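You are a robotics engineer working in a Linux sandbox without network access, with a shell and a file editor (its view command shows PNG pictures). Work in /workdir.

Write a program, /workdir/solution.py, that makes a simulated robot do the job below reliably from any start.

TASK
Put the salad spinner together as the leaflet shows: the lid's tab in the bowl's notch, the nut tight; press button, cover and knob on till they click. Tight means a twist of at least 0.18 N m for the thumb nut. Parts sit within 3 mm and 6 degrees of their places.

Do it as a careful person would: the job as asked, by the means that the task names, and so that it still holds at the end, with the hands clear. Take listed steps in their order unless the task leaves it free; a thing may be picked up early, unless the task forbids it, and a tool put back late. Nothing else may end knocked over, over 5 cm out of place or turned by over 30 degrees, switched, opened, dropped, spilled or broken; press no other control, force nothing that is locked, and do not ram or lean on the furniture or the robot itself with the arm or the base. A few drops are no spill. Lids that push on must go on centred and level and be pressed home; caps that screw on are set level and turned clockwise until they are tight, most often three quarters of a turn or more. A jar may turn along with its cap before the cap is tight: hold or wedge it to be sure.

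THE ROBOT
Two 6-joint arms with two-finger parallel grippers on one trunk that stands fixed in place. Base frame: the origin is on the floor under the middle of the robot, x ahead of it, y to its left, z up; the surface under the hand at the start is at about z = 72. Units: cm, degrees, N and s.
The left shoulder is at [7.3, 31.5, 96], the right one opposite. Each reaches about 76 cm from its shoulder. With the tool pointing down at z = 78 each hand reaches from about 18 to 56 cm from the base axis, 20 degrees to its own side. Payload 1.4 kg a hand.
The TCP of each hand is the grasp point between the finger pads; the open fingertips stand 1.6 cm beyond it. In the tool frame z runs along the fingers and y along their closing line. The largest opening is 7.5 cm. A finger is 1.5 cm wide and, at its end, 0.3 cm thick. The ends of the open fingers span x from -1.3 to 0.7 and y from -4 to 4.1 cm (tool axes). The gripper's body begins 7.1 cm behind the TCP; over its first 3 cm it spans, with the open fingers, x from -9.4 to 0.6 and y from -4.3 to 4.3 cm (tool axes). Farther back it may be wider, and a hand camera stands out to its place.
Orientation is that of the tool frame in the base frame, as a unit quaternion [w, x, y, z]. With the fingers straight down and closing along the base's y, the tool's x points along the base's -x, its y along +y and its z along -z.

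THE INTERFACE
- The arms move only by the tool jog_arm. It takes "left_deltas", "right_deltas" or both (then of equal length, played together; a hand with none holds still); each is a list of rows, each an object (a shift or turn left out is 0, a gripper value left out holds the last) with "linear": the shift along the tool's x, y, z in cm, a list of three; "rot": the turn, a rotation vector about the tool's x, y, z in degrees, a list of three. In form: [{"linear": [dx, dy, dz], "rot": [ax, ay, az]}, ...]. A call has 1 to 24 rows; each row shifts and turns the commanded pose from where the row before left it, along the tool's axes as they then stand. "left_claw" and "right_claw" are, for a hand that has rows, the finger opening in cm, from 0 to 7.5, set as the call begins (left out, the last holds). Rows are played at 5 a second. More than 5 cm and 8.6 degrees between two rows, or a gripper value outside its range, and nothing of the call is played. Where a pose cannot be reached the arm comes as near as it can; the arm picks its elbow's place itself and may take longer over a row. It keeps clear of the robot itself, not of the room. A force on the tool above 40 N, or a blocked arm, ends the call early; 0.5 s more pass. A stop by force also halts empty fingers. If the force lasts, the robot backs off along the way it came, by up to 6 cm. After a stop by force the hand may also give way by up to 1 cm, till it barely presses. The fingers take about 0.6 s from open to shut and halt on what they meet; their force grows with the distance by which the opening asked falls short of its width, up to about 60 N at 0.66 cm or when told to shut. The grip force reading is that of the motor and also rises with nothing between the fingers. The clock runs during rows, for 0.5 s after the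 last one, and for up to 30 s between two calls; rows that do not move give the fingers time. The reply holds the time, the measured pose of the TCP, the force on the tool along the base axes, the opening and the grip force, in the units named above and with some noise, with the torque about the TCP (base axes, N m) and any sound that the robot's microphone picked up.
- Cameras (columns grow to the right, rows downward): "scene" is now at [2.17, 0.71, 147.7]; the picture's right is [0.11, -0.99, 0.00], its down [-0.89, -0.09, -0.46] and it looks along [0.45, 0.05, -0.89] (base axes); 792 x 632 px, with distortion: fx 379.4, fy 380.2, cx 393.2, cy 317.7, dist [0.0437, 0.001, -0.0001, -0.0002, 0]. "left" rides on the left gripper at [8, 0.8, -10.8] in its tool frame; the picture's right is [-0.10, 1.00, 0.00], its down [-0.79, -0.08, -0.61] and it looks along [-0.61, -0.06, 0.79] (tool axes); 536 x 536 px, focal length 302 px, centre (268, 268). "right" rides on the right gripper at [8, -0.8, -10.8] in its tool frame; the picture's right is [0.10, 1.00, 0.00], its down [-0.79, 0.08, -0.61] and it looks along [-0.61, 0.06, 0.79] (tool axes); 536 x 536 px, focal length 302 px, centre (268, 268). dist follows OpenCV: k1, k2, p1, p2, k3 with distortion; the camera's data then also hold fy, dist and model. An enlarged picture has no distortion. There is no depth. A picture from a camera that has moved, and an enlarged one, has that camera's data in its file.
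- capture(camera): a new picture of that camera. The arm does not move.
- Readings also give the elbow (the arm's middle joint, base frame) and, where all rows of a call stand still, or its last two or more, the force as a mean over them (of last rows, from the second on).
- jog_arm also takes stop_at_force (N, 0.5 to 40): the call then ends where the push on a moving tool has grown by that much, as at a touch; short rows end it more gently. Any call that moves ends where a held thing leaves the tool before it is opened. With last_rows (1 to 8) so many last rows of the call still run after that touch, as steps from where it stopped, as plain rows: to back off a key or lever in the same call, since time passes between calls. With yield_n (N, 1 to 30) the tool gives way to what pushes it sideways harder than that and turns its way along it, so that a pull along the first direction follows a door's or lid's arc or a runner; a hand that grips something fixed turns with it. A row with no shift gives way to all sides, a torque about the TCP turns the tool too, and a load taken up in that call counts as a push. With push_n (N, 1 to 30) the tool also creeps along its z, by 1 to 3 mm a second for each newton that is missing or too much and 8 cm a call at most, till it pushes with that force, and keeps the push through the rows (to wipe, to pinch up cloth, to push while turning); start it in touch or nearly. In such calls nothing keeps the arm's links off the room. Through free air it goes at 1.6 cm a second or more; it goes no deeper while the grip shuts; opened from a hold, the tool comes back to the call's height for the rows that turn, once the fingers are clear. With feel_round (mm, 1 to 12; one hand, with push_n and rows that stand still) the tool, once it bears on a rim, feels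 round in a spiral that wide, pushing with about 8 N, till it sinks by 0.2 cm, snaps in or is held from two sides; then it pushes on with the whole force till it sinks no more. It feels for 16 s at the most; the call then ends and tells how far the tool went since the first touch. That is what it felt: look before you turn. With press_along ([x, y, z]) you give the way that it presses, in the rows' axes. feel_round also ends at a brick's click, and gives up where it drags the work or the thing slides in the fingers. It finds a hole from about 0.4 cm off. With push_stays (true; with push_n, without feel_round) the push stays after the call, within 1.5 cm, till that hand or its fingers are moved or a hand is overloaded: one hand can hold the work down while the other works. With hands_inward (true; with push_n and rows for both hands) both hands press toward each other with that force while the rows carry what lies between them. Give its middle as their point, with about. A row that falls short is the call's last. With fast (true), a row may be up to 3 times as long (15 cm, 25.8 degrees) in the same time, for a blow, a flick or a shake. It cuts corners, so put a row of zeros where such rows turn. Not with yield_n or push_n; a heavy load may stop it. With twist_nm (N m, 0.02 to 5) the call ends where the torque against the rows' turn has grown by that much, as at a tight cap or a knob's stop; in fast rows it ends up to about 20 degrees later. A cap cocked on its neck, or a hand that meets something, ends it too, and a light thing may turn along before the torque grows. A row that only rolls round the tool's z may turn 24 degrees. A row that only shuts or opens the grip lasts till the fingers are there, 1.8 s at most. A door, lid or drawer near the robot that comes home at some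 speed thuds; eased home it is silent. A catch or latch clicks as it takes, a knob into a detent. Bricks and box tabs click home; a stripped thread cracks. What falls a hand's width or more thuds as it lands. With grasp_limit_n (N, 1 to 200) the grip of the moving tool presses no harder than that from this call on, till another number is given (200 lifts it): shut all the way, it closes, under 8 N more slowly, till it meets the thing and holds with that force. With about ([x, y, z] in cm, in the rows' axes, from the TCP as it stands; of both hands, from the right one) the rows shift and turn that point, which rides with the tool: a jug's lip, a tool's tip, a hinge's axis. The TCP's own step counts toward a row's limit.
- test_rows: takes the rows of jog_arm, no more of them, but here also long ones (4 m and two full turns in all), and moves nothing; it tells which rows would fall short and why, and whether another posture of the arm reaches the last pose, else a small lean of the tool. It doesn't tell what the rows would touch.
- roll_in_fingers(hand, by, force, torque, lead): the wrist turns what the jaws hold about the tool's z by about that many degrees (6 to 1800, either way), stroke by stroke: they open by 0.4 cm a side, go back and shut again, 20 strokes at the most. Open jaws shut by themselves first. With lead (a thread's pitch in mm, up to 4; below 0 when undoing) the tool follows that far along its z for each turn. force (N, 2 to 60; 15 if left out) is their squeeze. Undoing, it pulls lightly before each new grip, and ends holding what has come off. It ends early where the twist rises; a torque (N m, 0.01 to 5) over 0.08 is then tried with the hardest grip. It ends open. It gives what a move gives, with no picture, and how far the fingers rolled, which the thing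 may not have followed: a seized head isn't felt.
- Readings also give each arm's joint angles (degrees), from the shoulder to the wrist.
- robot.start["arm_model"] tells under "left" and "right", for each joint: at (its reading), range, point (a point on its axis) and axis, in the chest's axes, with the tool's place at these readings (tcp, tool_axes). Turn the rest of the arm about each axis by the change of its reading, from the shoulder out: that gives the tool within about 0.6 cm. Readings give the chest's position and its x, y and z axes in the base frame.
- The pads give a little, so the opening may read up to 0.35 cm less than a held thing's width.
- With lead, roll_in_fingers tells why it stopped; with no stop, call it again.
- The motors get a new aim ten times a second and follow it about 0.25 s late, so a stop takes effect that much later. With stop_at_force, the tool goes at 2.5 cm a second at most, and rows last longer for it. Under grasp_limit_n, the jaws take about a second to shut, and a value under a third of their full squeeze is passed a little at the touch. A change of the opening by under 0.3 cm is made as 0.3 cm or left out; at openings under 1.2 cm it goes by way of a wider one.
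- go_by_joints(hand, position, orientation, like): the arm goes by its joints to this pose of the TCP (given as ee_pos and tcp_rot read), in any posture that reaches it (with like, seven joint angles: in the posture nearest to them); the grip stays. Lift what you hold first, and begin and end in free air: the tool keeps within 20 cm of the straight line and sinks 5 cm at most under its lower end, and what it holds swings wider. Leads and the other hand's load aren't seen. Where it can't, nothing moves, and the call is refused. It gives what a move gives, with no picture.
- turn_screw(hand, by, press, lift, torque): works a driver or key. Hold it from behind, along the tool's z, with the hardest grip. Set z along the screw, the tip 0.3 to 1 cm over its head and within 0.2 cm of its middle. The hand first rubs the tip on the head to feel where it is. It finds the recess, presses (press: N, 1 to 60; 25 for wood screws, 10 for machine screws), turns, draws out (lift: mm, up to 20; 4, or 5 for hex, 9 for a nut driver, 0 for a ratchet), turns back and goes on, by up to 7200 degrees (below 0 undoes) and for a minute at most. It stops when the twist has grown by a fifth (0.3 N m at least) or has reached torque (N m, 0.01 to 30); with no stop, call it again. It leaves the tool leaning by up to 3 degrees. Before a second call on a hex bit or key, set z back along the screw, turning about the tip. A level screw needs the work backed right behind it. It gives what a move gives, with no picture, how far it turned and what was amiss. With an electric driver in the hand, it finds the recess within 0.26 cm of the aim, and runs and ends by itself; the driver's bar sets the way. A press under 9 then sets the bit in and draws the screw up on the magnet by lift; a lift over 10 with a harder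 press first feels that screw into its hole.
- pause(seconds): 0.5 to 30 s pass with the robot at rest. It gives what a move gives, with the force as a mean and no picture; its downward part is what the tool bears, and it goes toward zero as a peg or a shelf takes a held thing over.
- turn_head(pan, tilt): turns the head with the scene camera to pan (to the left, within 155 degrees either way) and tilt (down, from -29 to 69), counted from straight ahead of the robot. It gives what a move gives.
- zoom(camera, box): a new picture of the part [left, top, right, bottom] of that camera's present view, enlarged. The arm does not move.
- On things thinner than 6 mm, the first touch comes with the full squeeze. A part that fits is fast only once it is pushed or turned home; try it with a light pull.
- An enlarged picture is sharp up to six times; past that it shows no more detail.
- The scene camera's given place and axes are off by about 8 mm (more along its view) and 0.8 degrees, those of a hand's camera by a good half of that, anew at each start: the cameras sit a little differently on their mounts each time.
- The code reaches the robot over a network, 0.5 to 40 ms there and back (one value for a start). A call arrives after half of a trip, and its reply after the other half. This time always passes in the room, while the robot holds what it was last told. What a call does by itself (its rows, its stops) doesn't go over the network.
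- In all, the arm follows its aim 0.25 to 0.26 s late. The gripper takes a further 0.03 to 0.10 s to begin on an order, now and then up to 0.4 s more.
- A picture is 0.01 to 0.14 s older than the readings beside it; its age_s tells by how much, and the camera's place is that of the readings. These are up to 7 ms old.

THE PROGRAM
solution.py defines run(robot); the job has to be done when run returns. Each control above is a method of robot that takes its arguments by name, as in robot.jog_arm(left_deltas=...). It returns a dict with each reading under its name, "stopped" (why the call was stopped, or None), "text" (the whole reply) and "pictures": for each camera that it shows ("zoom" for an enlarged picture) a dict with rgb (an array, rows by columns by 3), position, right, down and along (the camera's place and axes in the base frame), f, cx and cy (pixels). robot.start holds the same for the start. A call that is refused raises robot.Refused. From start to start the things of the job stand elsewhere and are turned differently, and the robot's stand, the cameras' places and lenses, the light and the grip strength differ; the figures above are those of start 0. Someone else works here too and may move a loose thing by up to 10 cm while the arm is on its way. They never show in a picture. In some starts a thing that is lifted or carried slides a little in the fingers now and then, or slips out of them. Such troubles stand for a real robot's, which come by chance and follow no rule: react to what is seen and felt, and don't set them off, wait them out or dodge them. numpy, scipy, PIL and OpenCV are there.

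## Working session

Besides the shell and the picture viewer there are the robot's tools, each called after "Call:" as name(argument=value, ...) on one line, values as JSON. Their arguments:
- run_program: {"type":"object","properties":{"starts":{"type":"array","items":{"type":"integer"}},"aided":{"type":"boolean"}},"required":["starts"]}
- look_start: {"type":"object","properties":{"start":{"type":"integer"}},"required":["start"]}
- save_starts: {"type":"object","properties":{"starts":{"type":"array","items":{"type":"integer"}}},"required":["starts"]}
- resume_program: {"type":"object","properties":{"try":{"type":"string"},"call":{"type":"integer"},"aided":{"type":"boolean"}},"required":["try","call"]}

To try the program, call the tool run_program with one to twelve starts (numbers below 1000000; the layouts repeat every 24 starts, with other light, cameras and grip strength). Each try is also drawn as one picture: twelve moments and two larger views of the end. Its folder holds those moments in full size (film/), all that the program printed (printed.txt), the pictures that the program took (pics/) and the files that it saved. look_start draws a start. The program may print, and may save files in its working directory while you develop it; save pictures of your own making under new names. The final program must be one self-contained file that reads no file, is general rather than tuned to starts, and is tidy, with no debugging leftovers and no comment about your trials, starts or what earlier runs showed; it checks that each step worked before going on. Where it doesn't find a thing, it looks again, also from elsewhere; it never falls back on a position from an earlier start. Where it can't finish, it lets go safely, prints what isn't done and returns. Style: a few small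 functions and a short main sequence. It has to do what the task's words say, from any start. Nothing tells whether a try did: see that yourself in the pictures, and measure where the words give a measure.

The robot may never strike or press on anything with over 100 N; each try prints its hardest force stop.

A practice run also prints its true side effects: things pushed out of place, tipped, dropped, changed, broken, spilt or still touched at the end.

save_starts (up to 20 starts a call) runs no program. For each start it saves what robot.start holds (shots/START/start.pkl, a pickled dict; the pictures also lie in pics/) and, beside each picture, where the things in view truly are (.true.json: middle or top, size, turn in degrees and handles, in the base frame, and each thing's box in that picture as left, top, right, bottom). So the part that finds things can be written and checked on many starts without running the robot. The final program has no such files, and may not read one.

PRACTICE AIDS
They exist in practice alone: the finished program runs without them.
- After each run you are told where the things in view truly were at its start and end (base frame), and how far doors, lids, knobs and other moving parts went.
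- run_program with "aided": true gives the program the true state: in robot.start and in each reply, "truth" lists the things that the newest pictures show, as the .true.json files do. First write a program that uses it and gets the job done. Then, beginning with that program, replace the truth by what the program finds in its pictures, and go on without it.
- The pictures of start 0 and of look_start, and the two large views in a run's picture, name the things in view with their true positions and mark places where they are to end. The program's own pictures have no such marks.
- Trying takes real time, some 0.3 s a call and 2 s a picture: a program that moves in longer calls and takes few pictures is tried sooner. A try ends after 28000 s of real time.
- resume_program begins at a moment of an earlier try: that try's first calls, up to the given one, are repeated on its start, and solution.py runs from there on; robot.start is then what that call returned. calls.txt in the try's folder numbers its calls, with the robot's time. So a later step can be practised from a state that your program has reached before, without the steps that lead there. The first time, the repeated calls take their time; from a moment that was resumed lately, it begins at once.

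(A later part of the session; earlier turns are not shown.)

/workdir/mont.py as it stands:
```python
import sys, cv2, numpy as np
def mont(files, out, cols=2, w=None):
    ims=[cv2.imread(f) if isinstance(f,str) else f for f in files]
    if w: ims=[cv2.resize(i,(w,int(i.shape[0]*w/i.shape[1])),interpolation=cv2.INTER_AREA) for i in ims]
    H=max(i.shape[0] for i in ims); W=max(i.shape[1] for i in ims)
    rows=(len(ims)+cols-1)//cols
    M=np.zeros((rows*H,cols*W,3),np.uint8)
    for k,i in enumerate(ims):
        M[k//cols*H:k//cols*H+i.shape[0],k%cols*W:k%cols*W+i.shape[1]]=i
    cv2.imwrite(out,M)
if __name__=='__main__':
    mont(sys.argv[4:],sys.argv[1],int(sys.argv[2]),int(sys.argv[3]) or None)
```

```bash
cd /workdir; python3 - <<'EOF'
import json, pickle
T={}
for s in range(32):
    d={}
    for c in ('scene','left','right'):
        for x in json.load(open(f'shots/{s}/pics/000_{c}.true.json'))['things']: d[x['name']]=x
    for n,x in d.items(): T.setdefault(n,[]).append((s,x))
for n,l in T.items():
    print(n, set(tuple(x['size']) for s,x in l))
    print('   ',' | '.join(f"{s}:{x['centre'][0]:.0f},{x['centre'][1]:.0f},{x['centre'][2]:.1f} y{x['yaw']:.0f}"+(f" t{x['tilt']}" if x['tilt'] else '') for s,x in l if s>=12 or (n=='crank knob' and s in(1,3))))
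for s in range(0,32,2):
    st=pickle.load(open(f'shots/{s}/start.pkl','rb'))
    p=st['pictures']['scene']
    print(s,st['left_ee_pos'],st['right_ee_pos'],st['chest position'],st['head pan, tilt'],p['position'],p['f'],p['rgb'].shape,st['pictures']['left']['f'])
EOF
```

```text
spinner basket {(16.9, 16.9, 7.4)}
    12:57,-13,76.5 y-90 | 13:60,-23,76.5 y-80 | 14:57,-33,76.5 y-90 | 15:57,-33,76.5 y-88 | 16:59,-21,76.5 y8 | 17:56,-23,76.5 y-84 | 18:57,-24,76.5 y-90 | 19:59,-27,76.5 y3 | 20:63,-30,76.5 y-92 | 21:58,-15,76.5 y10 | 22:57,-18,76.5 y-90 | 23:56,-19,76.5 y-89 | 24:58,-14,76.5 y-86 | 25:55,-20,76.5 y-90 | 26:55,-19,76.5 y-89 | 27:56,-25,76.5 y-88 | 28:58,-29,76.5 y-92 | 29:57,-18,76.5 y-90 | 30:57,-24,76.5 y-87 | 31:57,-33,76.5 y-90
drive plate {(16.9, 16.9, 4.9)}
    12:60,-35,75.2 y-13 | 13:66,-48,75.2 y130 | 14:57,-54,75.2 y-173 | 15:59,-56,75.2 y106 | 16:54,-42,75.2 y85 | 17:67,-44,75.2 y155 | 18:65,-44,75.2 y97 | 19:57,-48,75.2 y-90 | 20:71,-52,75.2 y148 | 21:55,-36,75.2 y93 | 22:57,-38,75.2 y-90 | 23:61,-41,75.2 y-176 | 24:58,-38,75.2 y83 | 25:61,-41,75.2 y12 | 26:61,-43,75.2 y-135 | 27:58,-47,75.2 y20 | 28:61,-51,75.2 y43 | 29:55,-43,75.2 y14 | 30:59,-46,75.2 y-112 | 31:54,-53,75.2 y2
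spinner lid {(19.4, 19.8, 6.5)}
    12:58,33,76.0 y-86 | 13:57,20,76.0 y-90 | 14:56,13,76.0 y-88 | 15:59,12,76.0 y-89 | 16:56,29,76.0 y-89 | 17:60,24,76.0 y-88 | 18:57,20,76.0 y-90 | 19:61,15,76.0 y4 | 20:64,18,76.0 y-80 | 21:61,33,76.0 y-87 | 22:58,24,76.0 y-89 | 23:57,26,76.0 y-101 | 24:56,30,76.0 y-94 | 25:56,27,76.0 y-91 | 26:58,27,76.0 y-87 | 27:57,23,76.0 y-87 | 28:57,18,76.0 y-83 | 29:57,26,76.0 y-90 | 30:57,20,76.0 y-90 | 31:58,16,76.0 y-88
bearing bush {(3.2, 3.2, 1.4)}
    12:38,28,72.8 y-114 t5 | 13:41,13,73.5 y-90 | 14:46,29,73.5 y57 | 15:39,2,73.2 y96 t41 | 16:40,25,73.5 y-81 | 17:45,16,73.5 y-88 | 18:41,17,73.5 y160 | 19:37,29,73.1 y-94 t24 | 20:45,6,72.7 y-85 | 21:45,49,73.5 y-99 | 22:44,46,73.1 y41 t31 | 23:36,22,73.1 y179 t30 | 24:38,24,73.5 y130 | 25:40,21,73.5 y5 | 26:38,30,73.1 y-29 t31 | 27:46,42,73.5 y64 | 28:40,11,73.5 y-11 | 29:37,25,73.2 y-50 t35 | 30:43,15,73.5 y-133 | 31:41,6,73.5 y-76
small gear {(2.6, 2.6, 1.7)}
    12:42,54,73.2 y0 t112 | 13:46,34,73.6 y-163 | 14:40,9,73.6 y77 | 15:43,11,73.6 y-89 | 16:38,31,73.6 y8 | 17:49,40,73.6 y11 | 18:37,26,73.4 y-10 t39 | 19:39,12,73.6 y47 | 20:49,15,73.6 y-80 | 21:38,32,73.6 y27 | 22:41,24,73.6 y81 | 23:44,27,73.6 y-52 | 24:45,46,73.6 y-143 | 25:39,29,73.6 y3 | 26:38,20,73.3 y-87 t23 | 27:36,34,73.3 y135 t25 | 28:39,31,73.6 y14 | 29:40,47,73.3 y-158 t28 | 30:45,42,73.3 y-172 t27 | 31:44,13,73.6 y-85
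large gear {(4.9, 4.9, 3.5)}
    12:49,48,74.6 y-3 | 13:44,42,74.3 y-13 t13 | 14:36,22,74.6 y3 | 15:49,29,74.6 y179 | 16:38,38,74.6 y43 | 17:46,28,74.6 y-60 | 18:41,34,74.6 y56 | 19:43,24,74.6 y-138 | 20:43,20,74.2 y89 t13 | 21:42,40,74.6 y-96 | 22:40,31,74.6 y-169 | 23:38,39,74.3 y143 t14 | 24:39,40,74.6 y-15 | 25:37,36,74.6 y102 | 26:37,46,74.3 y8 t16 | 27:40,22,74.6 y24 | 28:39,22,74.6 y-100 | 29:36,37,74.3 y-46 t15 | 30:36,31,74.3 y-15 t13 | 31:42,23,74.6 y-88
crank arm {(8.0, 2.8, 2.6)}
    12:42,-41,74.1 y80 | 13:40,-31,74.1 y16 | 14:38,-45,74.1 y-178 | 15:40,-40,74.1 y58 | 16:39,-24,74.1 y-172 | 17:38,-36,74.1 y-80 | 18:37,-23,73.9 y132 t10 | 19:41,-41,74.1 y67 | 20:42,-39,73.9 y-121 t13 | 21:41,-43,74.1 y6 | 22:42,-27,74.1 y-90 | 23:40,-33,74.1 y44 | 24:38,-18,73.8 y-67 t13 | 25:39,-26,74.1 y97 | 26:40,-26,74.1 y146 | 27:39,-36,74.1 y81 | 28:38,-34,73.8 y-88 t23 | 29:37,-44,73.9 y75 t19 | 30:41,-38,74.1 y-18 | 31:40,-38,74.1 y-49
brake button {(2.8, 2.8, 2.5)}
    12:43,34,74.0 y166 | 13:44,27,74.0 y21 | 14:39,31,74.0 y-154 | 15:42,37,73.2 y-83 t180 | 16:37,47,74.0 y89 | 17:37,31,73.2 y-144 | 18:36,12,73.2 y-6 | 19:41,37,73.2 y-48 t73 | 20:50,31,74.0 y135 | 21:36,21,73.2 y-27 | 22:43,39,74.0 y-104 | 23:48,41,74.0 y-3 | 24:31,53,73.2 y22 t73 | 25:40,47,74.0 y83 | 26:44,44,74.0 y-34 | 27:37,42,73.2 y145 | 28:46,34,74.0 y62 | 29:58,48,73.2 y23 | 30:46,36,74.0 y99 | 31:46,32,74.0 y-86
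gear cover {(8.7, 5.8, 3.2)}
    12:36,5,73.6 y72 | 13:35,-18,74.2 y117 t7 | 14:36,-31,74.2 y-1 t8 | 15:35,-22,74.0 y90 t9 | 16:38,-9,74.1 y6 t8 | 17:36,-18,74.3 y147 t8 | 18:37,-6,73.6 y164 | 19:36,-24,74.2 y-107 t8 | 20:42,-13,73.6 y-78 | 21:36,-5,74.1 y56 t8 | 22:38,-16,74.4 y-138 | 23:39,2,73.6 y74 | 24:39,8,73.6 y-76 | 25:35,-2,73.6 y-58 | 26:36,7,73.6 y134 | 27:37,-3,73.6 y122 | 28:43,-23,74.4 y-6 | 29:37,3,73.6 y-53 | 30:36,-20,74.2 y-34 t7 | 31:35,-25,74.0 y51 t8
thumb nut {(2.6, 2.6, 1.5)}
    12:39,-30,73.5 y-36 | 13:38,-52,73.3 y-113 t32 | 14:42,-50,73.5 y142 | 15:36,-52,72.7 y-180 | 16:38,-38,73.5 y55 | 17:39,-53,73.3 y-19 t35 | 18:36,-41,72.7 y-95 | 19:37,-54,73.3 y145 t29 | 20:42,-52,73.2 y113 t28 | 21:40,-37,73.5 y141 | 22:37,-34,73.2 y147 t27 | 23:38,-42,73.5 y153 | 24:41,-40,73.5 y-150 | 25:36,-39,73.5 y119 | 26:37,-43,73.5 y-26 | 27:40,-53,73.5 y15 | 28:37,-56,72.7 y-163 | 29:41,-31,73.5 y-124 | 30:37,-45,72.7 y158 | 31:37,-56,73.3 y-63 t32
crank knob {(2.5, 2.5, 3.3)}
    12:56,51,74.0 y43 t87 | 13:54,43,73.2 y65 t88 | 14:55,29,74.0 y-179 t87 | 15:64,29,74.0 y52 t85 | 16:53,47,74.0 y34 t87 | 17:61,37,74.0 y50 t87 | 18:61,35,74.0 y-76 t87 | 19:58,32,74.0 y153 t85 | 20:55,35,74.0 y162 t87 | 21:58,49,74.0 y91 t87 | 22:64,38,74.0 y-71 t87 | 23:55,44,74.0 y7 t87 | 24:57,45,74.0 y139 t85 | 25:64,41,74.0 y8 t87 | 26:52,40,74.0 y47 t86 | 27:58,39,74.0 y115 t87 | 28:56,37,74.0 y167 t87 | 29:58,43,74.0 y15 t87 | 30:50,34,74.0 y77 t85 | 31:64,30,74.0 y-133 t87
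right drying board {(38.6, 29.6, 0.8)}
    12:52,-23,72.4 y-90 | 13:52,-34,72.4 y-87 | 14:52,-43,72.4 y-90 | 16:51,-30,72.4 y-89 | 17:52,-34,72.4 y-84 | 18:53,-34,72.4 y-90 | 19:52,-38,72.4 y-90 | 20:58,-39,72.4 y-92 | 21:51,-24,72.4 y-87 | 22:52,-28,72.4 y-90 | 23:52,-29,72.4 y-89 | 24:54,-24,72.4 y-86 | 25:50,-30,72.4 y-90 | 26:51,-30,72.4 y-89 | 27:52,-35,72.4 y-88 | 28:54,-39,72.4 y-92 | 29:52,-28,72.4 y-90 | 30:54,-34,72.4 y-87 | 31:52,-43,72.4 y-90
left drying board {(30.6, 29.6, 0.8)}
    12:54,38,72.4 y-86 | 14:51,18,72.4 y-88 | 15:54,16,72.4 y-89 | 16:52,34,72.4 y-89 | 17:56,29,72.4 y-88 | 18:52,26,72.4 y-90 | 19:52,20,72.4 y-90 | 21:53,36,72.4 y-96 | 22:53,30,72.4 y-89 | 23:53,32,72.4 y-101 | 24:52,36,72.4 y-94 | 25:52,32,72.4 y-91 | 26:54,32,72.4 y-87 | 27:53,28,72.4 y-81 | 28:52,23,72.4 y-83 | 29:52,30,72.4 y-90 | 30:52,26,72.4 y-90 | 31:54,21,72.4 y-88
spinner bowl {(18.8, 18.8, 9.8)}
    12:55,8,76.9 y-90 | 14:55,-12,76.9 y-90 | 15:55,-12,76.9 y-90 | 16:55,3,76.9 y-90 | 18:55,-2,76.9 y-90 | 19:55,-7,76.9 y-90 | 21:55,8,76.9 y-90 | 24:55,8,76.9 y-90 | 25:55,3,76.9 y-90 | 26:55,3,76.9 y-90 | 27:55,-2,76.9 y-90 | 30:55,-2,76.9 y-90 | 31:55,-12,76.9 y-90
0 [20.45, 51.02, 98.75] [29.9, -39.84, 98.47] [0.01, -0.01, 96.0] [6.0, 62.9] [  2.17   0.71 147.7 ] 379.4 (632, 792, 3) 302.0
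2 [28.24, 17.99, 102.58] [26.75, -4.65, 96.49] [0.02, 0.01, 96.0] [2.5, 59.2] [  2.68   0.31 148.15] 339.5 (632, 792, 3) 302.0
4 [31.61, 10.42, 96.59] [25.67, -46.47, 96.25] [0.02, 0.02, 96.0] [-10.0, 59.5] [  2.55  -1.26 148.12] 346.6 (632, 792, 3) 302.0
6 [30.27, 13.65, 100.69] [26.69, -45.52, 100.88] [0.01, -0.01, 96.0] [-2.8, 57.0] [  2.96  -0.36 148.43] 371.2 (632, 792, 3) 302.0
8 [28.8, 42.62, 101.18] [28.06, -18.05, 101.35] [-0.0, 0.0, 96.01] [-12.6, 56.9] [  2.8   -1.65 148.46] 364.6 (632, 792, 3) 302.0
10 [25.31, 46.82, 96.19] [26.64, -45.28, 99.83] [0.0, -0.01, 96.0] [6.2, 64.9] [  1.89   0.71 147.46] 300.1 (632, 792, 3) 302.0
12 [31.43, 24.06, 99.18] [27.06, -2.29, 96.55] [-0.01, -0.01, 95.99] [3.7, 58.1] [  2.85   0.49 148.24] 335.4 (632, 792, 3) 302.0
14 [28.72, 41.69, 96.31] [35.14, -23.75, 98.77] [0.0, -0.0, 95.98] [-9.0, 59.7] [  2.54  -1.14 148.09] 346.1 (632, 792, 3) 302.0
16 [32.2, 22.85, 99.42] [28.37, -42.68, 96.24] [-0.01, -0.0, 96.0] [0.5, 60.2] [2.5600e+00 6.0000e-02 1.4802e+02] 385.8 (632, 792, 3) 302.0
18 [24.87, 47.9, 96.25] [30.31, -13.33, 100.72] [-0.01, 0.01, 95.99] [-4.5, 55.1] [  3.18  -0.61 148.7 ] 369.7 (632, 792, 3) 302.0
20 [27.16, 44.99, 101.53] [25.46, -47.48, 96.22] [-0.0, 0.01, 95.98] [-9.5, 55.8] [  3.02  -1.28 148.6 ] 301.7 (632, 792, 3) 302.0
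22 [24.9, 48.05, 99.92] [27.43, -44.3, 96.22] [-0.0, 0.02, 96.01] [6.8, 53.1] [  3.37   0.95 148.97] 293.8 (632, 792, 3) 302.0
24 [20.5, 51.05, 96.26] [27.11, -2.19, 96.55] [0.0, 0.01, 96.0] [5.7, 58.2] [  2.78   0.74 148.28] 399.4 (632, 792, 3) 302.0
26 [33.61, 20.79, 96.45] [28.44, -42.97, 96.29] [0.01, 0.01, 95.99] [3.2, 52.0] [  3.55   0.46 149.13] 357.6 (632, 792, 3) 302.0
28 [26.44, 45.76, 99.25] [25.68, -46.52, 96.29] [0.01, -0.01, 96.0] [-12.1, 67.8] [  1.37  -1.28 147.14] 352.5 (632, 792, 3) 302.0
30 [34.41, 19.52, 96.45] [26.62, -45.55, 96.36] [-0.02, -0.01, 95.98] [2.9, 50.5] [  3.71   0.43 149.34] 282.0 (632, 792, 3) 302.0
```

```bash
cd /workdir
cat > solution.py <<'EOF'
import numpy as np, time
from scipy.spatial.transform import Rotation as Rot
def run(robot):
    def show(tag,r,t0):
        print(tag, 'dt %.2f'%(time.time()-t0), 't',r['t'], r['left_ee_pos'], r['left_tcp_rot'], r['left_ft_force'], r['left_joint angles'], list(r['pictures']), r['stopped'])
    t0=time.time(); r=robot.go_by_joints(hand='left',position=[45,30,90],orientation=[0,0,1,0]); show('gbj',r,t0); print(r['text']); print([k for k in r])
    t0=time.time(); r=robot.pause(seconds=1); show('pause',r,t0)
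    def jog(tag,rows,**k):
        t0=time.time(); r=robot.jog_arm(left_deltas=rows,**k); show(tag,r,t0); return r
    r=jog('zero',[{}]); print(r['text'])
    jog('zero',[{}])
    for ax in range(3):
        for s in (1,-1):
            for i in range(6):
                v=[0,0,0]; v[ax]=0.1*s
                jog(f'ax{ax} {s}',[{'linear':v}])
    for ax in range(3):
        for s in (1,-1):
            v=[0,0,0]; v[ax]=2*s
            jog(f'big ax{ax} {s}',[{'linear':v}])
    t0=time.time(); r=robot.capture(camera='left'); print('cap',time.time()-t0, r.keys())
    t0=time.time(); r=robot.zoom(camera='left',box=[200,150,340,290]); print('zoom',time.time()-t0, {k:v for k,v in r['pictures']['zoom'].items() if k!='rgb'}, r['pictures']['zoom']['rgb'].shape)
    t0=time.time(); r=robot.zoom(camera='left',box=[200,150,400,250]); print('zoom',time.time()-t0, {k:v for k,v in r['pictures']['zoom'].items() if k!='rgb'}, r['pictures']['zoom']['rgb'].shape)
    t0=time.time(); r=robot.pause(seconds=10); show('pause',r,t0)
    r=robot.test_rows(left_deltas=[{'linear':[-40,0,0]}]); print(r['text'])
    jog('close',[{}]*4,left_claw=0)
    r=robot.capture(camera='left')
EOF
```

```text
(no output)
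```

Call:
run_program(starts=[1])

```text
start 1: the program ran to its end; ended at 47 s after 53 calls; force stops 0; side effects: none; picture: runs/004_start1/film.png
truly, at the start (base frame, cm): spinner basket middle [55.0, -19.8, 76.5], turned -90.0 degrees; drive plate middle [61.4, -40.7, 75.2], turned 12.0 degrees; spinner lid middle [56.0, 27.3, 76.0], turned -91.0 degrees; bearing bush middle [40.0, 21.3, 73.5], turned 5.0 degrees; small gear middle [39.4, 28.9, 73.6], turned 3.0 degrees; large gear middle [37.4, 36.5, 74.6], turned 102.0 degrees; crank arm middle [38.7, -26.1, 74.1], turned 97.0 degrees; brake button middle [40.1, 47.1, 74.0], turned 83.0 degrees; gear cover middle [35.4, -2.0, 73.6], turned -58.0 degrees; thumb nut middle [36.6, -39.2, 73.5], turned 119.0 degrees; left drying board middle [51.8, 32.4, 72.4], turned -91.0 degrees; spinner bowl middle [55.0, 3.0, 76.9], turned -90.0 degrees; right drying board middle [50.6, -29.8, 72.4], turned -90.0 degrees
truly, at the end (base frame, cm): spinner basket middle [55.0, -19.8, 76.5], turned -90.0 degrees; drive plate middle [61.4, -40.7, 75.2], turned 12.0 degrees; spinner lid middle [56.0, 27.3, 76.0], turned -91.0 degrees; bearing bush middle [40.0, 21.3, 73.5], turned 5.0 degrees; small gear middle [39.4, 28.9, 73.6], turned 3.0 degrees; large gear middle [37.4, 36.5, 74.6], turned 102.0 degrees; crank arm middle [38.7, -26.1, 74.1], turned 97.0 degrees; brake button middle [40.1, 47.1, 74.0], turned 83.0 degrees; gear cover middle [35.4, -2.0, 73.6], turned -58.0 degrees; thumb nut middle [36.6, -39.2, 73.5], turned 119.0 degrees; crank knob middle [63.5, 40.7, 74.0], turned 8.0 degrees; left drying board middle [51.8, 32.4, 72.4], turned -91.0 degrees; spinner bowl middle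 [55.0, 3.0, 76.9], turned -90.0 degrees; right drying board middle [50.6, -29.8, 72.4], turned -90.0 degrees
 72.5, 69.6, 90.2, -0.3] [] None
ax2 -1 dt 0.23 t 28.3 [44.92, 30.16, 90.09] [0.003, 0.002, 1.0, 0.002] [-1.7, -0.2, 0.5] [-0.1, 37.6, 0.0, 72.5, 69.6, 90.2, -0.3] [] None
ax2 -1 dt 0.24 t 29.1 [44.91, 30.15, 90.1] [0.003, 0.002, 1.0, 0.002] [-1.3, 0.4, -0.5] [-0.1, 37.6, 0.0, 72.5, 69.6, 90.2, -0.3] [] None
ax2 -1 dt 0.26 t 29.8 [44.9, 30.15, 90.1] [0.003, 0.002, 1.0, 0.002] [-2.9, -0.3, 0.7] [-0.1, 37.6, 0.0, 72.5, 69.6, 90.2, -0.3] [] None
ax2 -1 dt 0.24 t 30.5 [44.91, 30.15, 90.11] [0.003, 0.002, 1.0, 0.002] [-3.4, -0.2, -0.6] [-0.1, 37.6, 0.0, 72.5, 69.7, 90.2, -0.3] [] None
big ax0 1 dt 0.27 t 31.3 [42.46, 30.15, 88.92] [-0.027, 0.002, 1.0, 0.002] [4.9, 0.2, -0.6] [-0.1, 35.6, 0.0, 79.1, 68.4, 90.2, -0.3] [] None
big ax0 -1 dt 0.68 t 32.0 [45.27, 30.13, 90.61] [0.018, 0.002, 1.0, 0.002] [-4.2, -0.9, -0.8] [-0.1, 36.4, 0.0, 73.0, 68.5, 90.2, -0.3] [] None
big ax1 1 dt 0.28 t 32.7 [44.99, 31.86, 90.32] [0.009, -0.005, 1.0, 0.003] [-5.7, 0.7, -1.2] [-2.4, 37.0, 0.0, 72.7, 69.2, 90.3, -1.8] [] None
big ax1 -1 dt 0.26 t 33.5 [45.05, 30.27, 90.32] [0.01, 0.008, 1.0, 0.002] [-1.7, -0.1, 0.1] [-0.2, 37.0, 0.0, 72.7, 69.2, 90.2, -1.1] [] None
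big ax2 1 dt 0.24 t 34.2 [44.84, 30.17, 89.18] [0.005, 0.006, 1.0, 0.002] [0.6, -0.6, 0.9] [-0.1, 37.4, 0.0, 74.8, 67.2, 90.2, -0.8] [] None
big ax2 -1 dt 0.29 t 34.9 [44.94, 30.16, 89.7] [0.006, 0.006, 1.0, 0.002] [-3.3, 0.9, -0.9] [-0.1, 37.5, 0.0, 73.6, 68.3, 90.2, -0.8] [] None
cap 0.6687426567077637 dict_keys(['stopped', 'text', 'taken', 'pictures'])
zoom 0.4234192371368408 {'position': array([ 36.88,  31.09, 100.44]), 'right': array([0.1105, 0.9938, 0.0051]), 'down': array([ 0.7794, -0.0899,  0.6201]), 'along': array([ 0.6168, -0.0646, -0.7845]), 'f': 1156.1, 'cx': 260.3, 'cy': 451.8, 'age_s': 0.026} (536, 536, 3)
zoom 0.4272456169128418 {'position': array([ 36.87,  31.09, 100.45]), 'right': array([0.1105, 0.9938, 0.005 ]), 'down': array([ 0.78  , -0.0899,  0.6193]), 'along': array([ 0.616 , -0.0646, -0.7851]), 'f': 809.3, 'cx': 182.2, 'cy': 450.2, 'age_s': 0.023} (536, 536, 3)
pause dt 2.70 t 45.6 [44.86, 30.15, 89.88] [0.004, 0.006, 1.0, 0.002] [-3.9, -0.5, -0.7] [0.0, 37.5, 0.0, 73.1, 69.0, 90.2, -0.7] [] None
left hand would fall short: row 1 (row 1: joint 4 at its end (1 is at the shoulder); short by 33.6 cm and 0.0 degrees; no clear posture reaches the last pose from here)
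close dt 0.54 t 47.3 [44.83, 30.13, 89.91] [0.003, 0.006, 1.0, 0.003] [-2.0, -1.1, -0.4] [0.0, 37.5, 0.0, 73.1, 69.2, 90.3, -0.7] [] None
```

```bash
cd /workdir; ls runs/002_start1/pics | head -20; cut -c1-200 runs/002_start1/printed.txt | head -60
```

```text
ls: cannot access 'runs/002_start1/pics': No such file or directory
cut: runs/002_start1/printed.txt: No such file or directory
```

```bash
cd /workdir; ls runs; cut -c1-170 runs/004_start1/printed.txt | head -82 | grep -v '^right_\|^chest\|^head'
```

```text
001_start0
004_start1
gbj dt 0.40 t 1.1 [44.27, 30.05, 89.82] [-0.009, -0.014, 1.0, 0.003] [-5.3, 0.5, -1.4] [-0.2, 37.4, 0.0, 73.6, 69.9, 90.2, 1.5] [] None
t: 1.1
left_ee_pos: [44.27, 30.05, 89.82]
left_tcp_rot: [-0.009, -0.014, 1.0, 0.003]
left_ft_force: [-5.3, 0.5, -1.4]
left_moment: [-0.08, -0.03, 0.03]
left_grip_width: 7.5
left_grip_force: 0.1
left_joint angles: [-0.2, 37.4, 0.0, 73.6, 69.9, 90.2, 1.5]
left_elbow: [24.11, 30.01, 117.0]
['stopped', 'text', 't', 'left_ee_pos', 'left_tcp_rot', 'left_ft_force', 'left_moment', 'left_grip_width', 'left_grip_force', 'left_joint angles', 'left_elbow', 'right_ee
pause dt 0.43 t 2.6 [44.56, 30.15, 90.0] [-0.003, -0.006, 1.0, 0.002] [-4.6, 0.0, -0.9] [-0.2, 37.5, 0.0, 72.9, 69.9, 90.2, 0.5] [] None
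zero dt 0.25 t 3.4 [44.57, 30.15, 90.0] [-0.003, -0.006, 1.0, 0.002] [-3.2, 0.4, -1.4] [-0.2, 37.5, 0.0, 72.9, 69.9, 90.2, 0.5] [] None
t: 3.4
left_ee_pos: [44.57, 30.15, 90.0]
left_tcp_rot: [-0.003, -0.006, 1.0, 0.002]
left_ft_force: [-3.2, 0.4, -1.4]
left_mean force: [-3.58, 0.28, -1.21]
left_moment: [0.03, 0.02, 0.0]
left_grip_width: 7.5
left_grip_force: 0.1
left_joint angles: [-0.2, 37.5, 0.0, 72.9, 69.9, 90.2, 0.5]
left_elbow: [24.11, 30.01, 117.0]
left joints allow a turn about the tool's z of: [120.0, -120.0]
zero dt 0.25 t 4.1 [44.58, 30.15, 90.0] [-0.003, -0.006, 1.0, 0.002] [-3.5, 0.6, -0.9] [-0.2, 37.5, 0.0, 72.9, 69.9, 90.2, 0.5] [] None
ax0 1 dt 0.32 t 4.8 [44.58, 30.17, 90.01] [-0.003, -0.005, 1.0, 0.002] [-3.0, -1.0, -0.3] [-0.2, 37.5, 0.0, 72.9, 69.9, 90.2, 0.4] [] None
ax0 1 dt 0.33 t 5.6 [44.59, 30.15, 90.02] [-0.002, -0.005, 1.0, 0.002] [-0.9, 0.4, -0.7] [-0.1, 37.5, 0.0, 72.9, 69.9, 90.2, 0.4] [] None
ax0 1 dt 0.71 t 6.3 [44.6, 30.16, 90.02] [-0.002, -0.005, 1.0, 0.002] [-0.3, 0.0, -0.1] [-0.2, 37.4, 0.0, 72.9, 69.9, 90.2, 0.4] [] None
ax0 1 dt 0.29 t 7.0 [44.6, 30.14, 90.02] [-0.002, -0.005, 1.0, 0.002] [1.5, 0.7, -1.0] [-0.1, 37.4, 0.0, 72.9, 69.8, 90.2, 0.4] [] None
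ax0 1 dt 0.27 t 7.8 [44.6, 30.14, 90.02] [-0.002, -0.004, 1.0, 0.002] [0.9, -0.9, 0.4] [-0.1, 37.4, 0.0, 72.9, 69.8, 90.2, 0.4] [] None
ax0 1 dt 0.27 t 8.5 [44.46, 30.1, 89.96] [-0.004, -0.004, 1.0, 0.002] [3.7, 0.2, 0.3] [-0.1, 37.4, 0.0, 73.2, 69.8, 90.2, 0.4] [] None
ax0 -1 dt 0.21 t 9.2 [44.46, 30.09, 89.95] [-0.004, -0.004, 1.0, 0.002] [2.6, 0.2, 0.9] [-0.1, 37.4, 0.0, 73.3, 69.8, 90.2, 0.4] [] None
ax0 -1 dt 0.21 t 10.0 [44.45, 30.11, 89.95] [-0.004, -0.004, 1.0, 0.002] [1.4, 1.3, 0.2] [-0.1, 37.4, 0.0, 73.3, 69.8, 90.2, 0.4] [] None
ax0 -1 dt 0.21 t 10.7 [44.45, 30.12, 89.95] [-0.004, -0.004, 1.0, 0.002] [-0.7, -0.3, 0.0] [-0.1, 37.4, 0.0, 73.2, 69.8, 90.2, 0.4] [] None
ax0 -1 dt 0.63 t 11.4 [44.45, 30.1, 89.94] [-0.004, -0.004, 1.0, 0.002] [-1.1, -1.0, 0.0] [-0.1, 37.4, 0.0, 73.2, 69.9, 90.2, 0.4] [] None
ax0 -1 dt 0.20 t 12.2 [44.45, 30.12, 89.95] [-0.004, -0.004, 1.0, 0.002] [-3.0, 0.2, -0.4] [-0.1, 37.4, 0.0, 73.2, 69.9, 90.2, 0.4] [] None
ax0 -1 dt 0.30 t 12.9 [44.46, 30.1, 89.94] [-0.004, -0.004, 1.0, 0.002] [-3.4, 0.2, 0.0] [-0.1, 37.5, 0.0, 73.2, 69.9, 90.2, 0.4] [] None
ax1 1 dt 0.20 t 13.6 [44.68, 30.15, 90.09] [-0.001, -0.004, 1.0, 0.002] [-4.3, 0.2, -0.4] [-0.2, 37.5, 0.0, 72.7, 69.9, 90.2, 0.4] [] None
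ax1 1 dt 0.26 t 14.4 [44.71, 30.22, 90.09] [-0.001, -0.004, 1.0, 0.002] [-4.4, -0.4, -1.9] [-0.2, 37.5, 0.0, 72.7, 69.9, 90.2, 0.3] [] None
ax1 1 dt 0.30 t 15.1 [44.76, 30.26, 90.12] [0.0, -0.004, 1.0, 0.002] [-4.4, -0.2, -1.1] [-0.3, 37.5, 0.0, 72.6, 69.9, 90.2, 0.2] [] None
ax1 1 dt 0.32 t 15.8 [44.77, 30.35, 90.17] [0.001, -0.003, 1.0, 0.002] [-3.4, 0.3, -0.9] [-0.4, 37.5, 0.0, 72.6, 69.9, 90.2, 0.0] [] None
ax1 1 dt 0.80 t 16.6 [44.77, 30.38, 90.17] [0.001, -0.002, 1.0, 0.003] [-3.4, 0.5, -0.1] [-0.4, 37.5, 0.0, 72.6, 69.9, 90.3, -0.2] [] None
ax1 1 dt 0.27 t 17.3 [44.77, 30.4, 90.17] [0.001, -0.001, 1.0, 0.003] [-3.3, -0.8, -0.7] [-0.4, 37.5, 0.0, 72.5, 69.9, 90.3, -0.3] [] None
ax1 -1 dt 0.28 t 18.1 [44.78, 30.39, 90.17] [0.001, -0.001, 1.0, 0.002] [-3.6, 0.3, -1.6] [-0.4, 37.5, 0.0, 72.5, 69.9, 90.2, -0.4] [] None
ax1 -1 dt 0.28 t 18.8 [44.79, 30.37, 90.17] [0.001, -0.001, 1.0, 0.002] [-4.8, -0.5, -0.9] [-0.4, 37.5, 0.0, 72.5, 69.9, 90.2, -0.3] [] None
ax1 -1 dt 0.25 t 19.5 [44.8, 30.33, 90.18] [0.001, 0.0, 1.0, 0.002] [-2.9, 0.2, -1.1] [-0.3, 37.5, 0.0, 72.5, 69.9, 90.2, -0.3] [] None
ax1 -1 dt 0.26 t 20.2 [44.81, 30.29, 90.18] [0.001, 0.001, 1.0, 0.002] [-2.1, -0.2, 0.0] [-0.3, 37.5, 0.0, 72.5, 69.9, 90.2, -0.3] [] None
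ax1 -1 dt 0.27 t 21.0 [44.82, 30.21, 90.16] [0.001, 0.001, 1.0, 0.002] [-1.9, 0.8, 0.4] [-0.2, 37.5, 0.0, 72.5, 69.9, 90.2, -0.3] [] None
ax1 -1 dt 0.73 t 21.7 [44.82, 30.17, 90.16] [0.001, 0.002, 1.0, 0.002] [-1.1, -1.0, -0.4] [-0.1, 37.5, 0.0, 72.5, 69.9, 90.2, -0.3] [] None
ax2 1 dt 0.23 t 22.4 [44.82, 30.17, 90.16] [0.001, 0.002, 1.0, 0.002] [-0.4, 1.6, -0.1] [-0.1, 37.5, 0.0, 72.5, 69.9, 90.2, -0.3] [] None
ax2 1 dt 0.24 t 23.2 [44.83, 30.17, 90.16] [0.002, 0.002, 1.0, 0.002] [-1.5, 0.4, -0.6] [-0.1, 37.5, 0.0, 72.5, 69.8, 90.2, -0.3] [] None
ax2 1 dt 0.23 t 23.9 [44.84, 30.17, 90.15] [0.002, 0.002, 1.0, 0.002] [-1.8, 0.3, 0.6] [-0.1, 37.5, 0.0, 72.5, 69.8, 90.2, -0.3] [] None
ax2 1 dt 0.23 t 24.6 [44.84, 30.17, 90.14] [0.002, 0.002, 1.0, 0.002] [-0.7, 0.4, -0.1] [-0.1, 37.5, 0.0, 72.5, 69.8, 90.2, -0.3] [] None
ax2 1 dt 0.24 t 25.4 [44.84, 30.17, 90.13] [0.002, 0.002, 1.0, 0.002] [-1.4, -0.1, 0.3] [-0.1, 37.6, 0.0, 72.5, 69.8, 90.2, -0.3] [] None
ax2 1 dt 0.27 t 26.1 [44.91, 30.16, 90.1] [0.003, 0.002, 1.0, 0.002] [0.2, 0.6, 0.0] [-0.1, 37.5, 0.0, 72.5, 69.6, 90.2, -0.3] [] None
ax2 -1 dt 0.73 t 26.9 [44.92, 30.16, 90.1] [0.003, 0.002, 1.0, 0.002] [0.1, 0.4, 0.1] [-0.1, 37.5, 0.0, 72.5, 69.6, 90.2, -0.3] [] None
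ax2 -1 dt 0.24 t 27.6 [44.92, 30.16, 90.1] [0.003, 0.002, 1.0, 0.002] [-1.7, -0.6, -0.9] [-0.1, 37.6, 0.0, 72.5, 69.6, 90.2, -0.3] [] None
ax2 -1 dt 0.23 t 28.3 [44.92, 30.16, 90.09] [0.003, 0.002, 1.0, 0.002] [-1.7, -0.2, 0.5] [-0.1, 37.6, 0.0, 72.5, 69.6, 90.2, -0.3] [] None
ax2 -1 dt 0.24 t 29.1 [44.91, 30.15, 90.1] [0.003, 0.002, 1.0, 0.002] [-1.3, 0.4, -0.5] [-0.1, 37.6, 0.0, 72.5, 69.6, 90.2, -0.3] [] None
```

```bash
cd /workdir/runs/004_start1/pics; ls; python3 /workdir/mont.py /workdir/v/a.png 3 0 $(ls *.png | tail -4 | sed -n '1p;2p;4p')
```

```text
000_left.json
000_left.png
000_right.json
000_right.png
000_scene.json
000_scene.png
053_left.json
053_left.png
054_zoom.json
054_zoom.png
055_zoom.json
055_zoom.png
060_left.json
060_left.png
```

View /workdir/v/a.png

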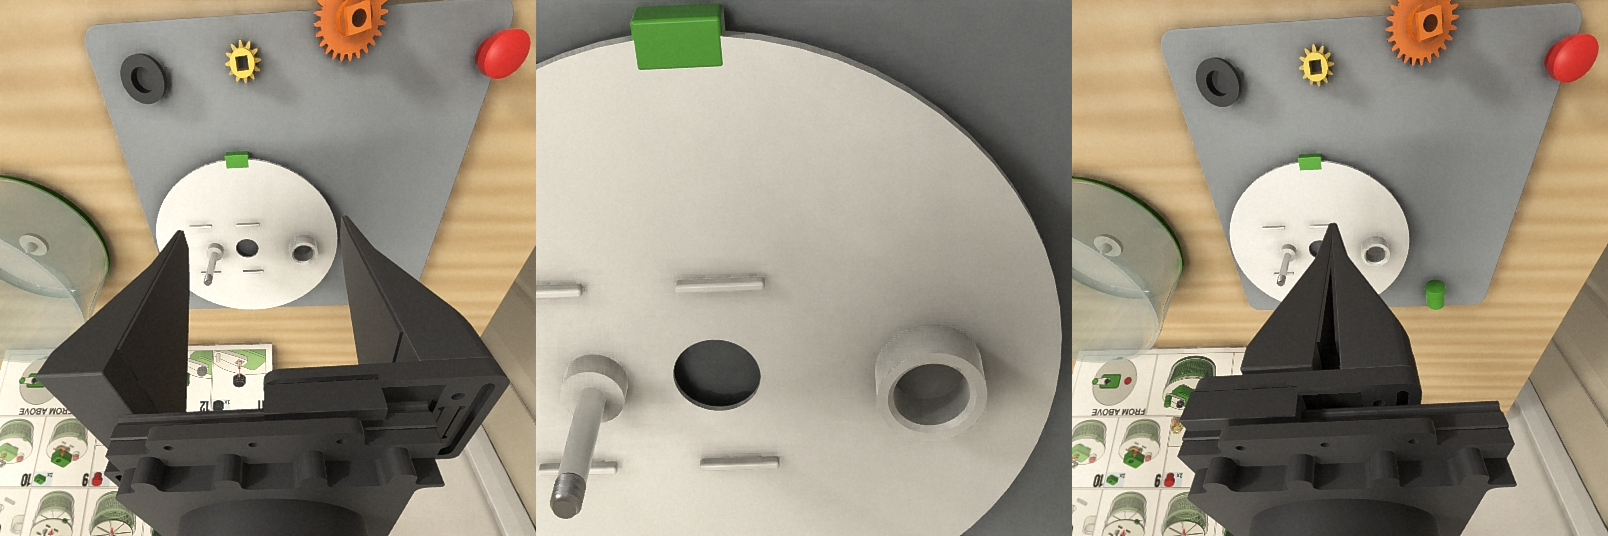

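```bash
cd /workdir; python3 - <<'EOF'
import pickle, numpy as np
from scipy.spatial.transform import Rotation as Rot
np.set_printoptions(precision=3,suppress=True,linewidth=200)
def fk(m,q):
    R=np.eye(3); t=np.zeros(3); P=[];A=[]
    for i in range(7):
        a=np.array(m['axis'][i]); p=np.array(m['point'][i])
        P.append(R@p+t); A.append(R@a)
        if i==2: continue
        Ri=Rot.from_rotvec(a/np.linalg.norm(a)*np.radians(q[i]-m['at'][i])).as_matrix()
        t=t+R@(p-Ri@p); R=R@Ri
    return R@np.array(m['tcp'])+t, R@np.array(m['tool_axes']).T, np.array(P), np.array(A)
for side in('left','right'):
    L=[];E=[]
    for s in range(32):
        st=pickle.load(open(f'shots/{s}/start.pkl','rb')); m=st['arm_model'][side]
        p,R,P,A=fk(m,[0,0,0,90,90,90,0])
        L.append(np.r_[p,R.ravel(),P.ravel(),A.ravel()])
        c=st['pictures'][side]; q=st[side+'_tcp_rot']; Rt=Rot.from_quat(q[1:]+q[:1]).as_matrix()
        E.append(np.r_[Rt.T@(c['position']-st[side+'_ee_pos']),Rt.T@c['right'],Rt.T@c['down'],Rt.T@c['along']])
    L=np.array(L); M=L.mean(0)
    print(side,'tcp',M[:3],'R',M[3:12],'maxstd',L.std(0).max()); print(M[12:33].reshape(7,3)); print(M[33:].reshape(7,3))
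    print('cam',np.mean(E,0).round(4).tolist(),np.std(E,0))
EOF
```

```text
left tcp [28.1   29.999  8.37 ] R [-1. -0. -0.  0.  1. -0.  0. -0. -1.] maxstd 0.004232931503926156
[[ 6.    30.    -4.09 ]
 [ 8.    29.997 -0.   ]
 [ 8.    29.997 -0.   ]
 [ 8.    29.998 26.401]
 [32.499 29.998 32.401]
 [36.45  30.    25.   ]
 [32.5   30.    21.47 ]]
[[ 0.  0. -1.]
 [-0.  1.  0.]
 [ 0.  0.  0.]
 [-0.  1. -0.]
 [-0.  1. -0.]
 [ 1.  0.  0.]
 [ 0.  0.  1.]]
cam [7.986, 0.7759, -10.7917, -0.0976, 0.9952, -0.0, -0.7871, -0.0772, -0.612, -0.6091, -0.0597, 0.7909] [0.059 0.055 0.015 0.001 0.    0.001 0.001 0.001 0.001 0.001 0.001 0.001]
right tcp [ 28.1   -30.      8.371] R [-1.  0.  0.  0.  1.  0. -0.  0. -1.] maxstd 0.004478249343612348
[[  6.    -30.     -4.09 ]
 [  7.998 -29.997  -0.   ]
 [  7.998 -29.997  -0.   ]
 [  8.001 -29.998  26.4  ]
 [ 32.5   -29.997  32.4  ]
 [ 36.45  -29.999  25.001]
 [ 32.499 -30.     21.471]]
[[ 0.  0.  1.]
 [-0.  1.  0.]
 [ 0.  0.  0.]
 [-0.  1.  0.]
 [-0.  1.  0.]
 [-1. -0. -0.]
 [ 0.  0. -1.]]
cam [7.9719, -0.7911, -10.8009, 0.0973, 0.9952, 0.0002, -0.7872, 0.0771, -0.6119, -0.609, 0.0594, 0.7909] [0.053 0.053 0.017 0.001 0.    0.001 0.001 0.001 0.001 0.001 0.001 0.001]
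```

```bash
cd /workdir; mkdir -p src; cat > src/kin.py <<'EOF'
import numpy as np
from scipy.spatial.transform import Rotation
import cv2

UP = np.array([0.0, 0.0, 1.0])
SIDE = {'left': 1.0, 'right': -1.0}
LOW = np.array([-140.0, -85.0, -72.0, -175.0, -85.0, -115.0])
HIGH = np.array([140.0, 115.0, 82.0, -5.0, 85.0, 115.0])
FLIP = np.diag([-1.0, 1.0, -1.0])


def unit(v):
    v = np.asarray(v, float)
    return v / np.maximum(np.linalg.norm(v, axis=-1, keepdims=True), 1e-12)


def rot(degrees):
    """Rotation matrix of a rotation vector in degrees."""
    return cv2.Rodrigues(np.radians(np.asarray(degrees, float)))[0]


def rotvec(R):
    return np.degrees(Rotation.from_matrix(R[:3, :3]).as_rotvec())


def pose(p=(0, 0, 0), R=None):
    T = np.eye(4)
    T[:3, 3] = p
    if R is not None:
        T[:3, :3] = R
    return T


def turn(x=0.0, y=0.0, z=0.0):
    return pose(R=rot([x, y, z]))


def inv(T):
    return pose(-T[:3, :3].T @ T[:3, 3], T[:3, :3].T)


def apply(T, points):
    return np.asarray(points, float) @ T[:3, :3].T + T[:3, 3]


def wrap(angle, period=360.0):
    return (angle + period / 2) % period - period / 2


def forward(side, q):
    """Tool pose for the joint angles (yaw, shoulder, elbow, pitch, swing, roll)."""
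    T = pose([6, 30 * SIDE[side], 96]) @ turn(z=q[0]) @ pose([2, 0, 0]) @ turn(y=q[1])
    T = T @ pose([0, 0, 26.4]) @ turn(y=q[2]) @ pose([24.5, 0, 6]) @ turn(y=q[3])
    return T @ pose([0, 0, -7.4]) @ turn(x=q[4]) @ turn(z=q[5]) @ pose([-4.4, 0, -16.63], FLIP)


def inverse(side, T):
    """Joint angles for a tool pose; beyond reach the elbow comes out past its limit."""
    R = T[:3, :3] @ FLIP
    w = T[:3, 3] + R @ [4.4, 0, 16.63] - [6, 30 * SIDE[side], 96]
    yaw = np.arctan2(w[1], w[0])
    M = rot([0, 0, -np.degrees(yaw)]) @ R
    pitch = np.arctan2(M[0, 2], M[2, 2])
    swing, roll = np.arcsin(np.clip(-M[1, 2], -1, 1)), np.arctan2(M[1, 0], M[1, 1])
    r, h = np.hypot(w[0], w[1]) - 2 + 7.4 * np.sin(pitch), w[2] + 7.4 * np.cos(pitch)
    fore = np.hypot(24.5, 6)
    bend = np.arccos(np.clip((r * r + h * h - 26.4 ** 2 - fore ** 2) / (2 * 26.4 * fore), -1, 1))
    shoulder = np.arctan2(r, h) - np.arctan2(fore * np.sin(bend), 26.4 + fore * np.cos(bend))
    elbow = bend - np.arctan2(24.5, 6)
    return np.degrees([yaw, shoulder, elbow, pitch - shoulder - elbow, swing, roll])


def hand_pose(p, heading, lean):
    """Tool pose whose fingers lean from straight down toward the heading."""
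    return pose(p, rot([0, 0, heading]) @ rot([0, -lean, 0]) @ FLIP)
EOF
cat > src/exp_base.py <<'EOF'
import time, pickle
class A:
    def __init__(s,robot,side): s.r=robot; s.side=side; s.last=robot.start
    def T(s):
        w,x,y,z=s.last[s.side+'_tcp_rot']; return pose(s.last[s.side+'_ee_pos'],Rotation.from_quat([x,y,z,w]).as_matrix())
    def q(s):
        j=s.last[s.side+'_joint angles']; k=SIDE[s.side]
        return np.array([-k*j[0],j[1],j[3]-90,j[4]-90,k*(j[5]-90),k*j[6]])
    def gbj(s,T):
        x,y,z,w=Rotation.from_matrix(T[:3,:3]).as_quat()
        s.last=s.r.go_by_joints(hand=s.side,position=T[:3,3].tolist(),orientation=[w,x,y,z]); s.cmd=T
    def rows(s,Ts,**k):
        rows=[]
        for T in Ts:
            D=inv(s.cmd)@T; rows.append({'linear':D[:3,3].tolist(),'rot':rotvec(D).tolist()}); s.cmd=T
        if 'claw' in k: k[s.side+'_claw']=k.pop('claw')
        s.last=s.r.jog_arm(**{s.side+'_deltas':rows},**k); return s.last
    def line(s,T,step=2.5,hold=1,**k):
        D=inv(s.cmd)@T; rv=rotvec(D); n=int(max(1,np.ceil(max(np.linalg.norm(D[:3,3])/step,np.linalg.norm(rv)/6))))
        Ts=[s.cmd@pose(D[:3,3]*i/n,rot(rv*i/n)) for i in range(1,n+1)]+[T]*hold
        for i in range(0,len(Ts),24): s.rows(Ts[i:i+24],**k)
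        return s.last
EOF
cat > src/exp1.py <<'EOF'
def run(robot):
    a=A(robot,'left'); log=[]
    T0=hand_pose([52,27,86],0,30); a.gbj(T0); q0=inverse('left',T0); print(q0)
    a.rows([T0]*3)
    for j in range(6):
        st=[0.15,0.1,0.15,0.4,0.4,0.4][j]
        seq=list(range(1,9))+list(range(7,-9,-1))+list(range(-7,9))+list(range(7,-1,-1))
        for k in seq:
            q=q0.copy(); q[j]+=k*st
            a.rows([forward('left',q)])
            z=robot.zoom(camera='left',box=[118,0,418,300])['pictures']['zoom']
            log.append(dict(j=j,cmd=q,q=a.q(),T=a.T(),F=a.last['left_ft_force'],M=a.last['left_moment'],pic={k:v for k,v in z.items() if k!='rgb'}))
    pickle.dump(log,open('log.pkl','wb'))
EOF
cat src/kin.py src/exp_base.py src/exp1.py > solution.py; python3 -c "
from solution import *
q=np.array([10,30,-20,-50,15,40.]); print(inverse('left',forward('left',q)))
print(forward('left',[48.23,2.41,10.46,-12.68,-0.04,-47.61]))
print(forward('right',[-18.87,7.05,6.28,-12.23,-0.7,18.24]))"
```

```text
[ 10.  30. -20. -50.  15.  40.]
[[-9.99939989e-01 -1.08244525e-02 -1.68832214e-03  2.04283569e+01]
 [-1.08194607e-02  9.99937151e-01 -2.93829871e-03  5.10152449e+01]
 [ 1.72002151e-03 -2.91985565e-03 -9.99994258e-01  9.87464987e+01]
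 [ 0.00000000e+00  0.00000000e+00  0.00000000e+00  1.00000000e+00]]
[[-9.99696910e-01  1.08162312e-02 -2.21155638e-02  2.99253595e+01]
 [ 1.09371064e-02  9.99925865e-01 -5.35198414e-03 -3.98475007e+01]
 [ 2.20560360e-02 -5.59224228e-03 -9.99741096e-01  9.84627644e+01]
 [ 0.00000000e+00  0.00000000e+00  0.00000000e+00  1.00000000e+00]]
```

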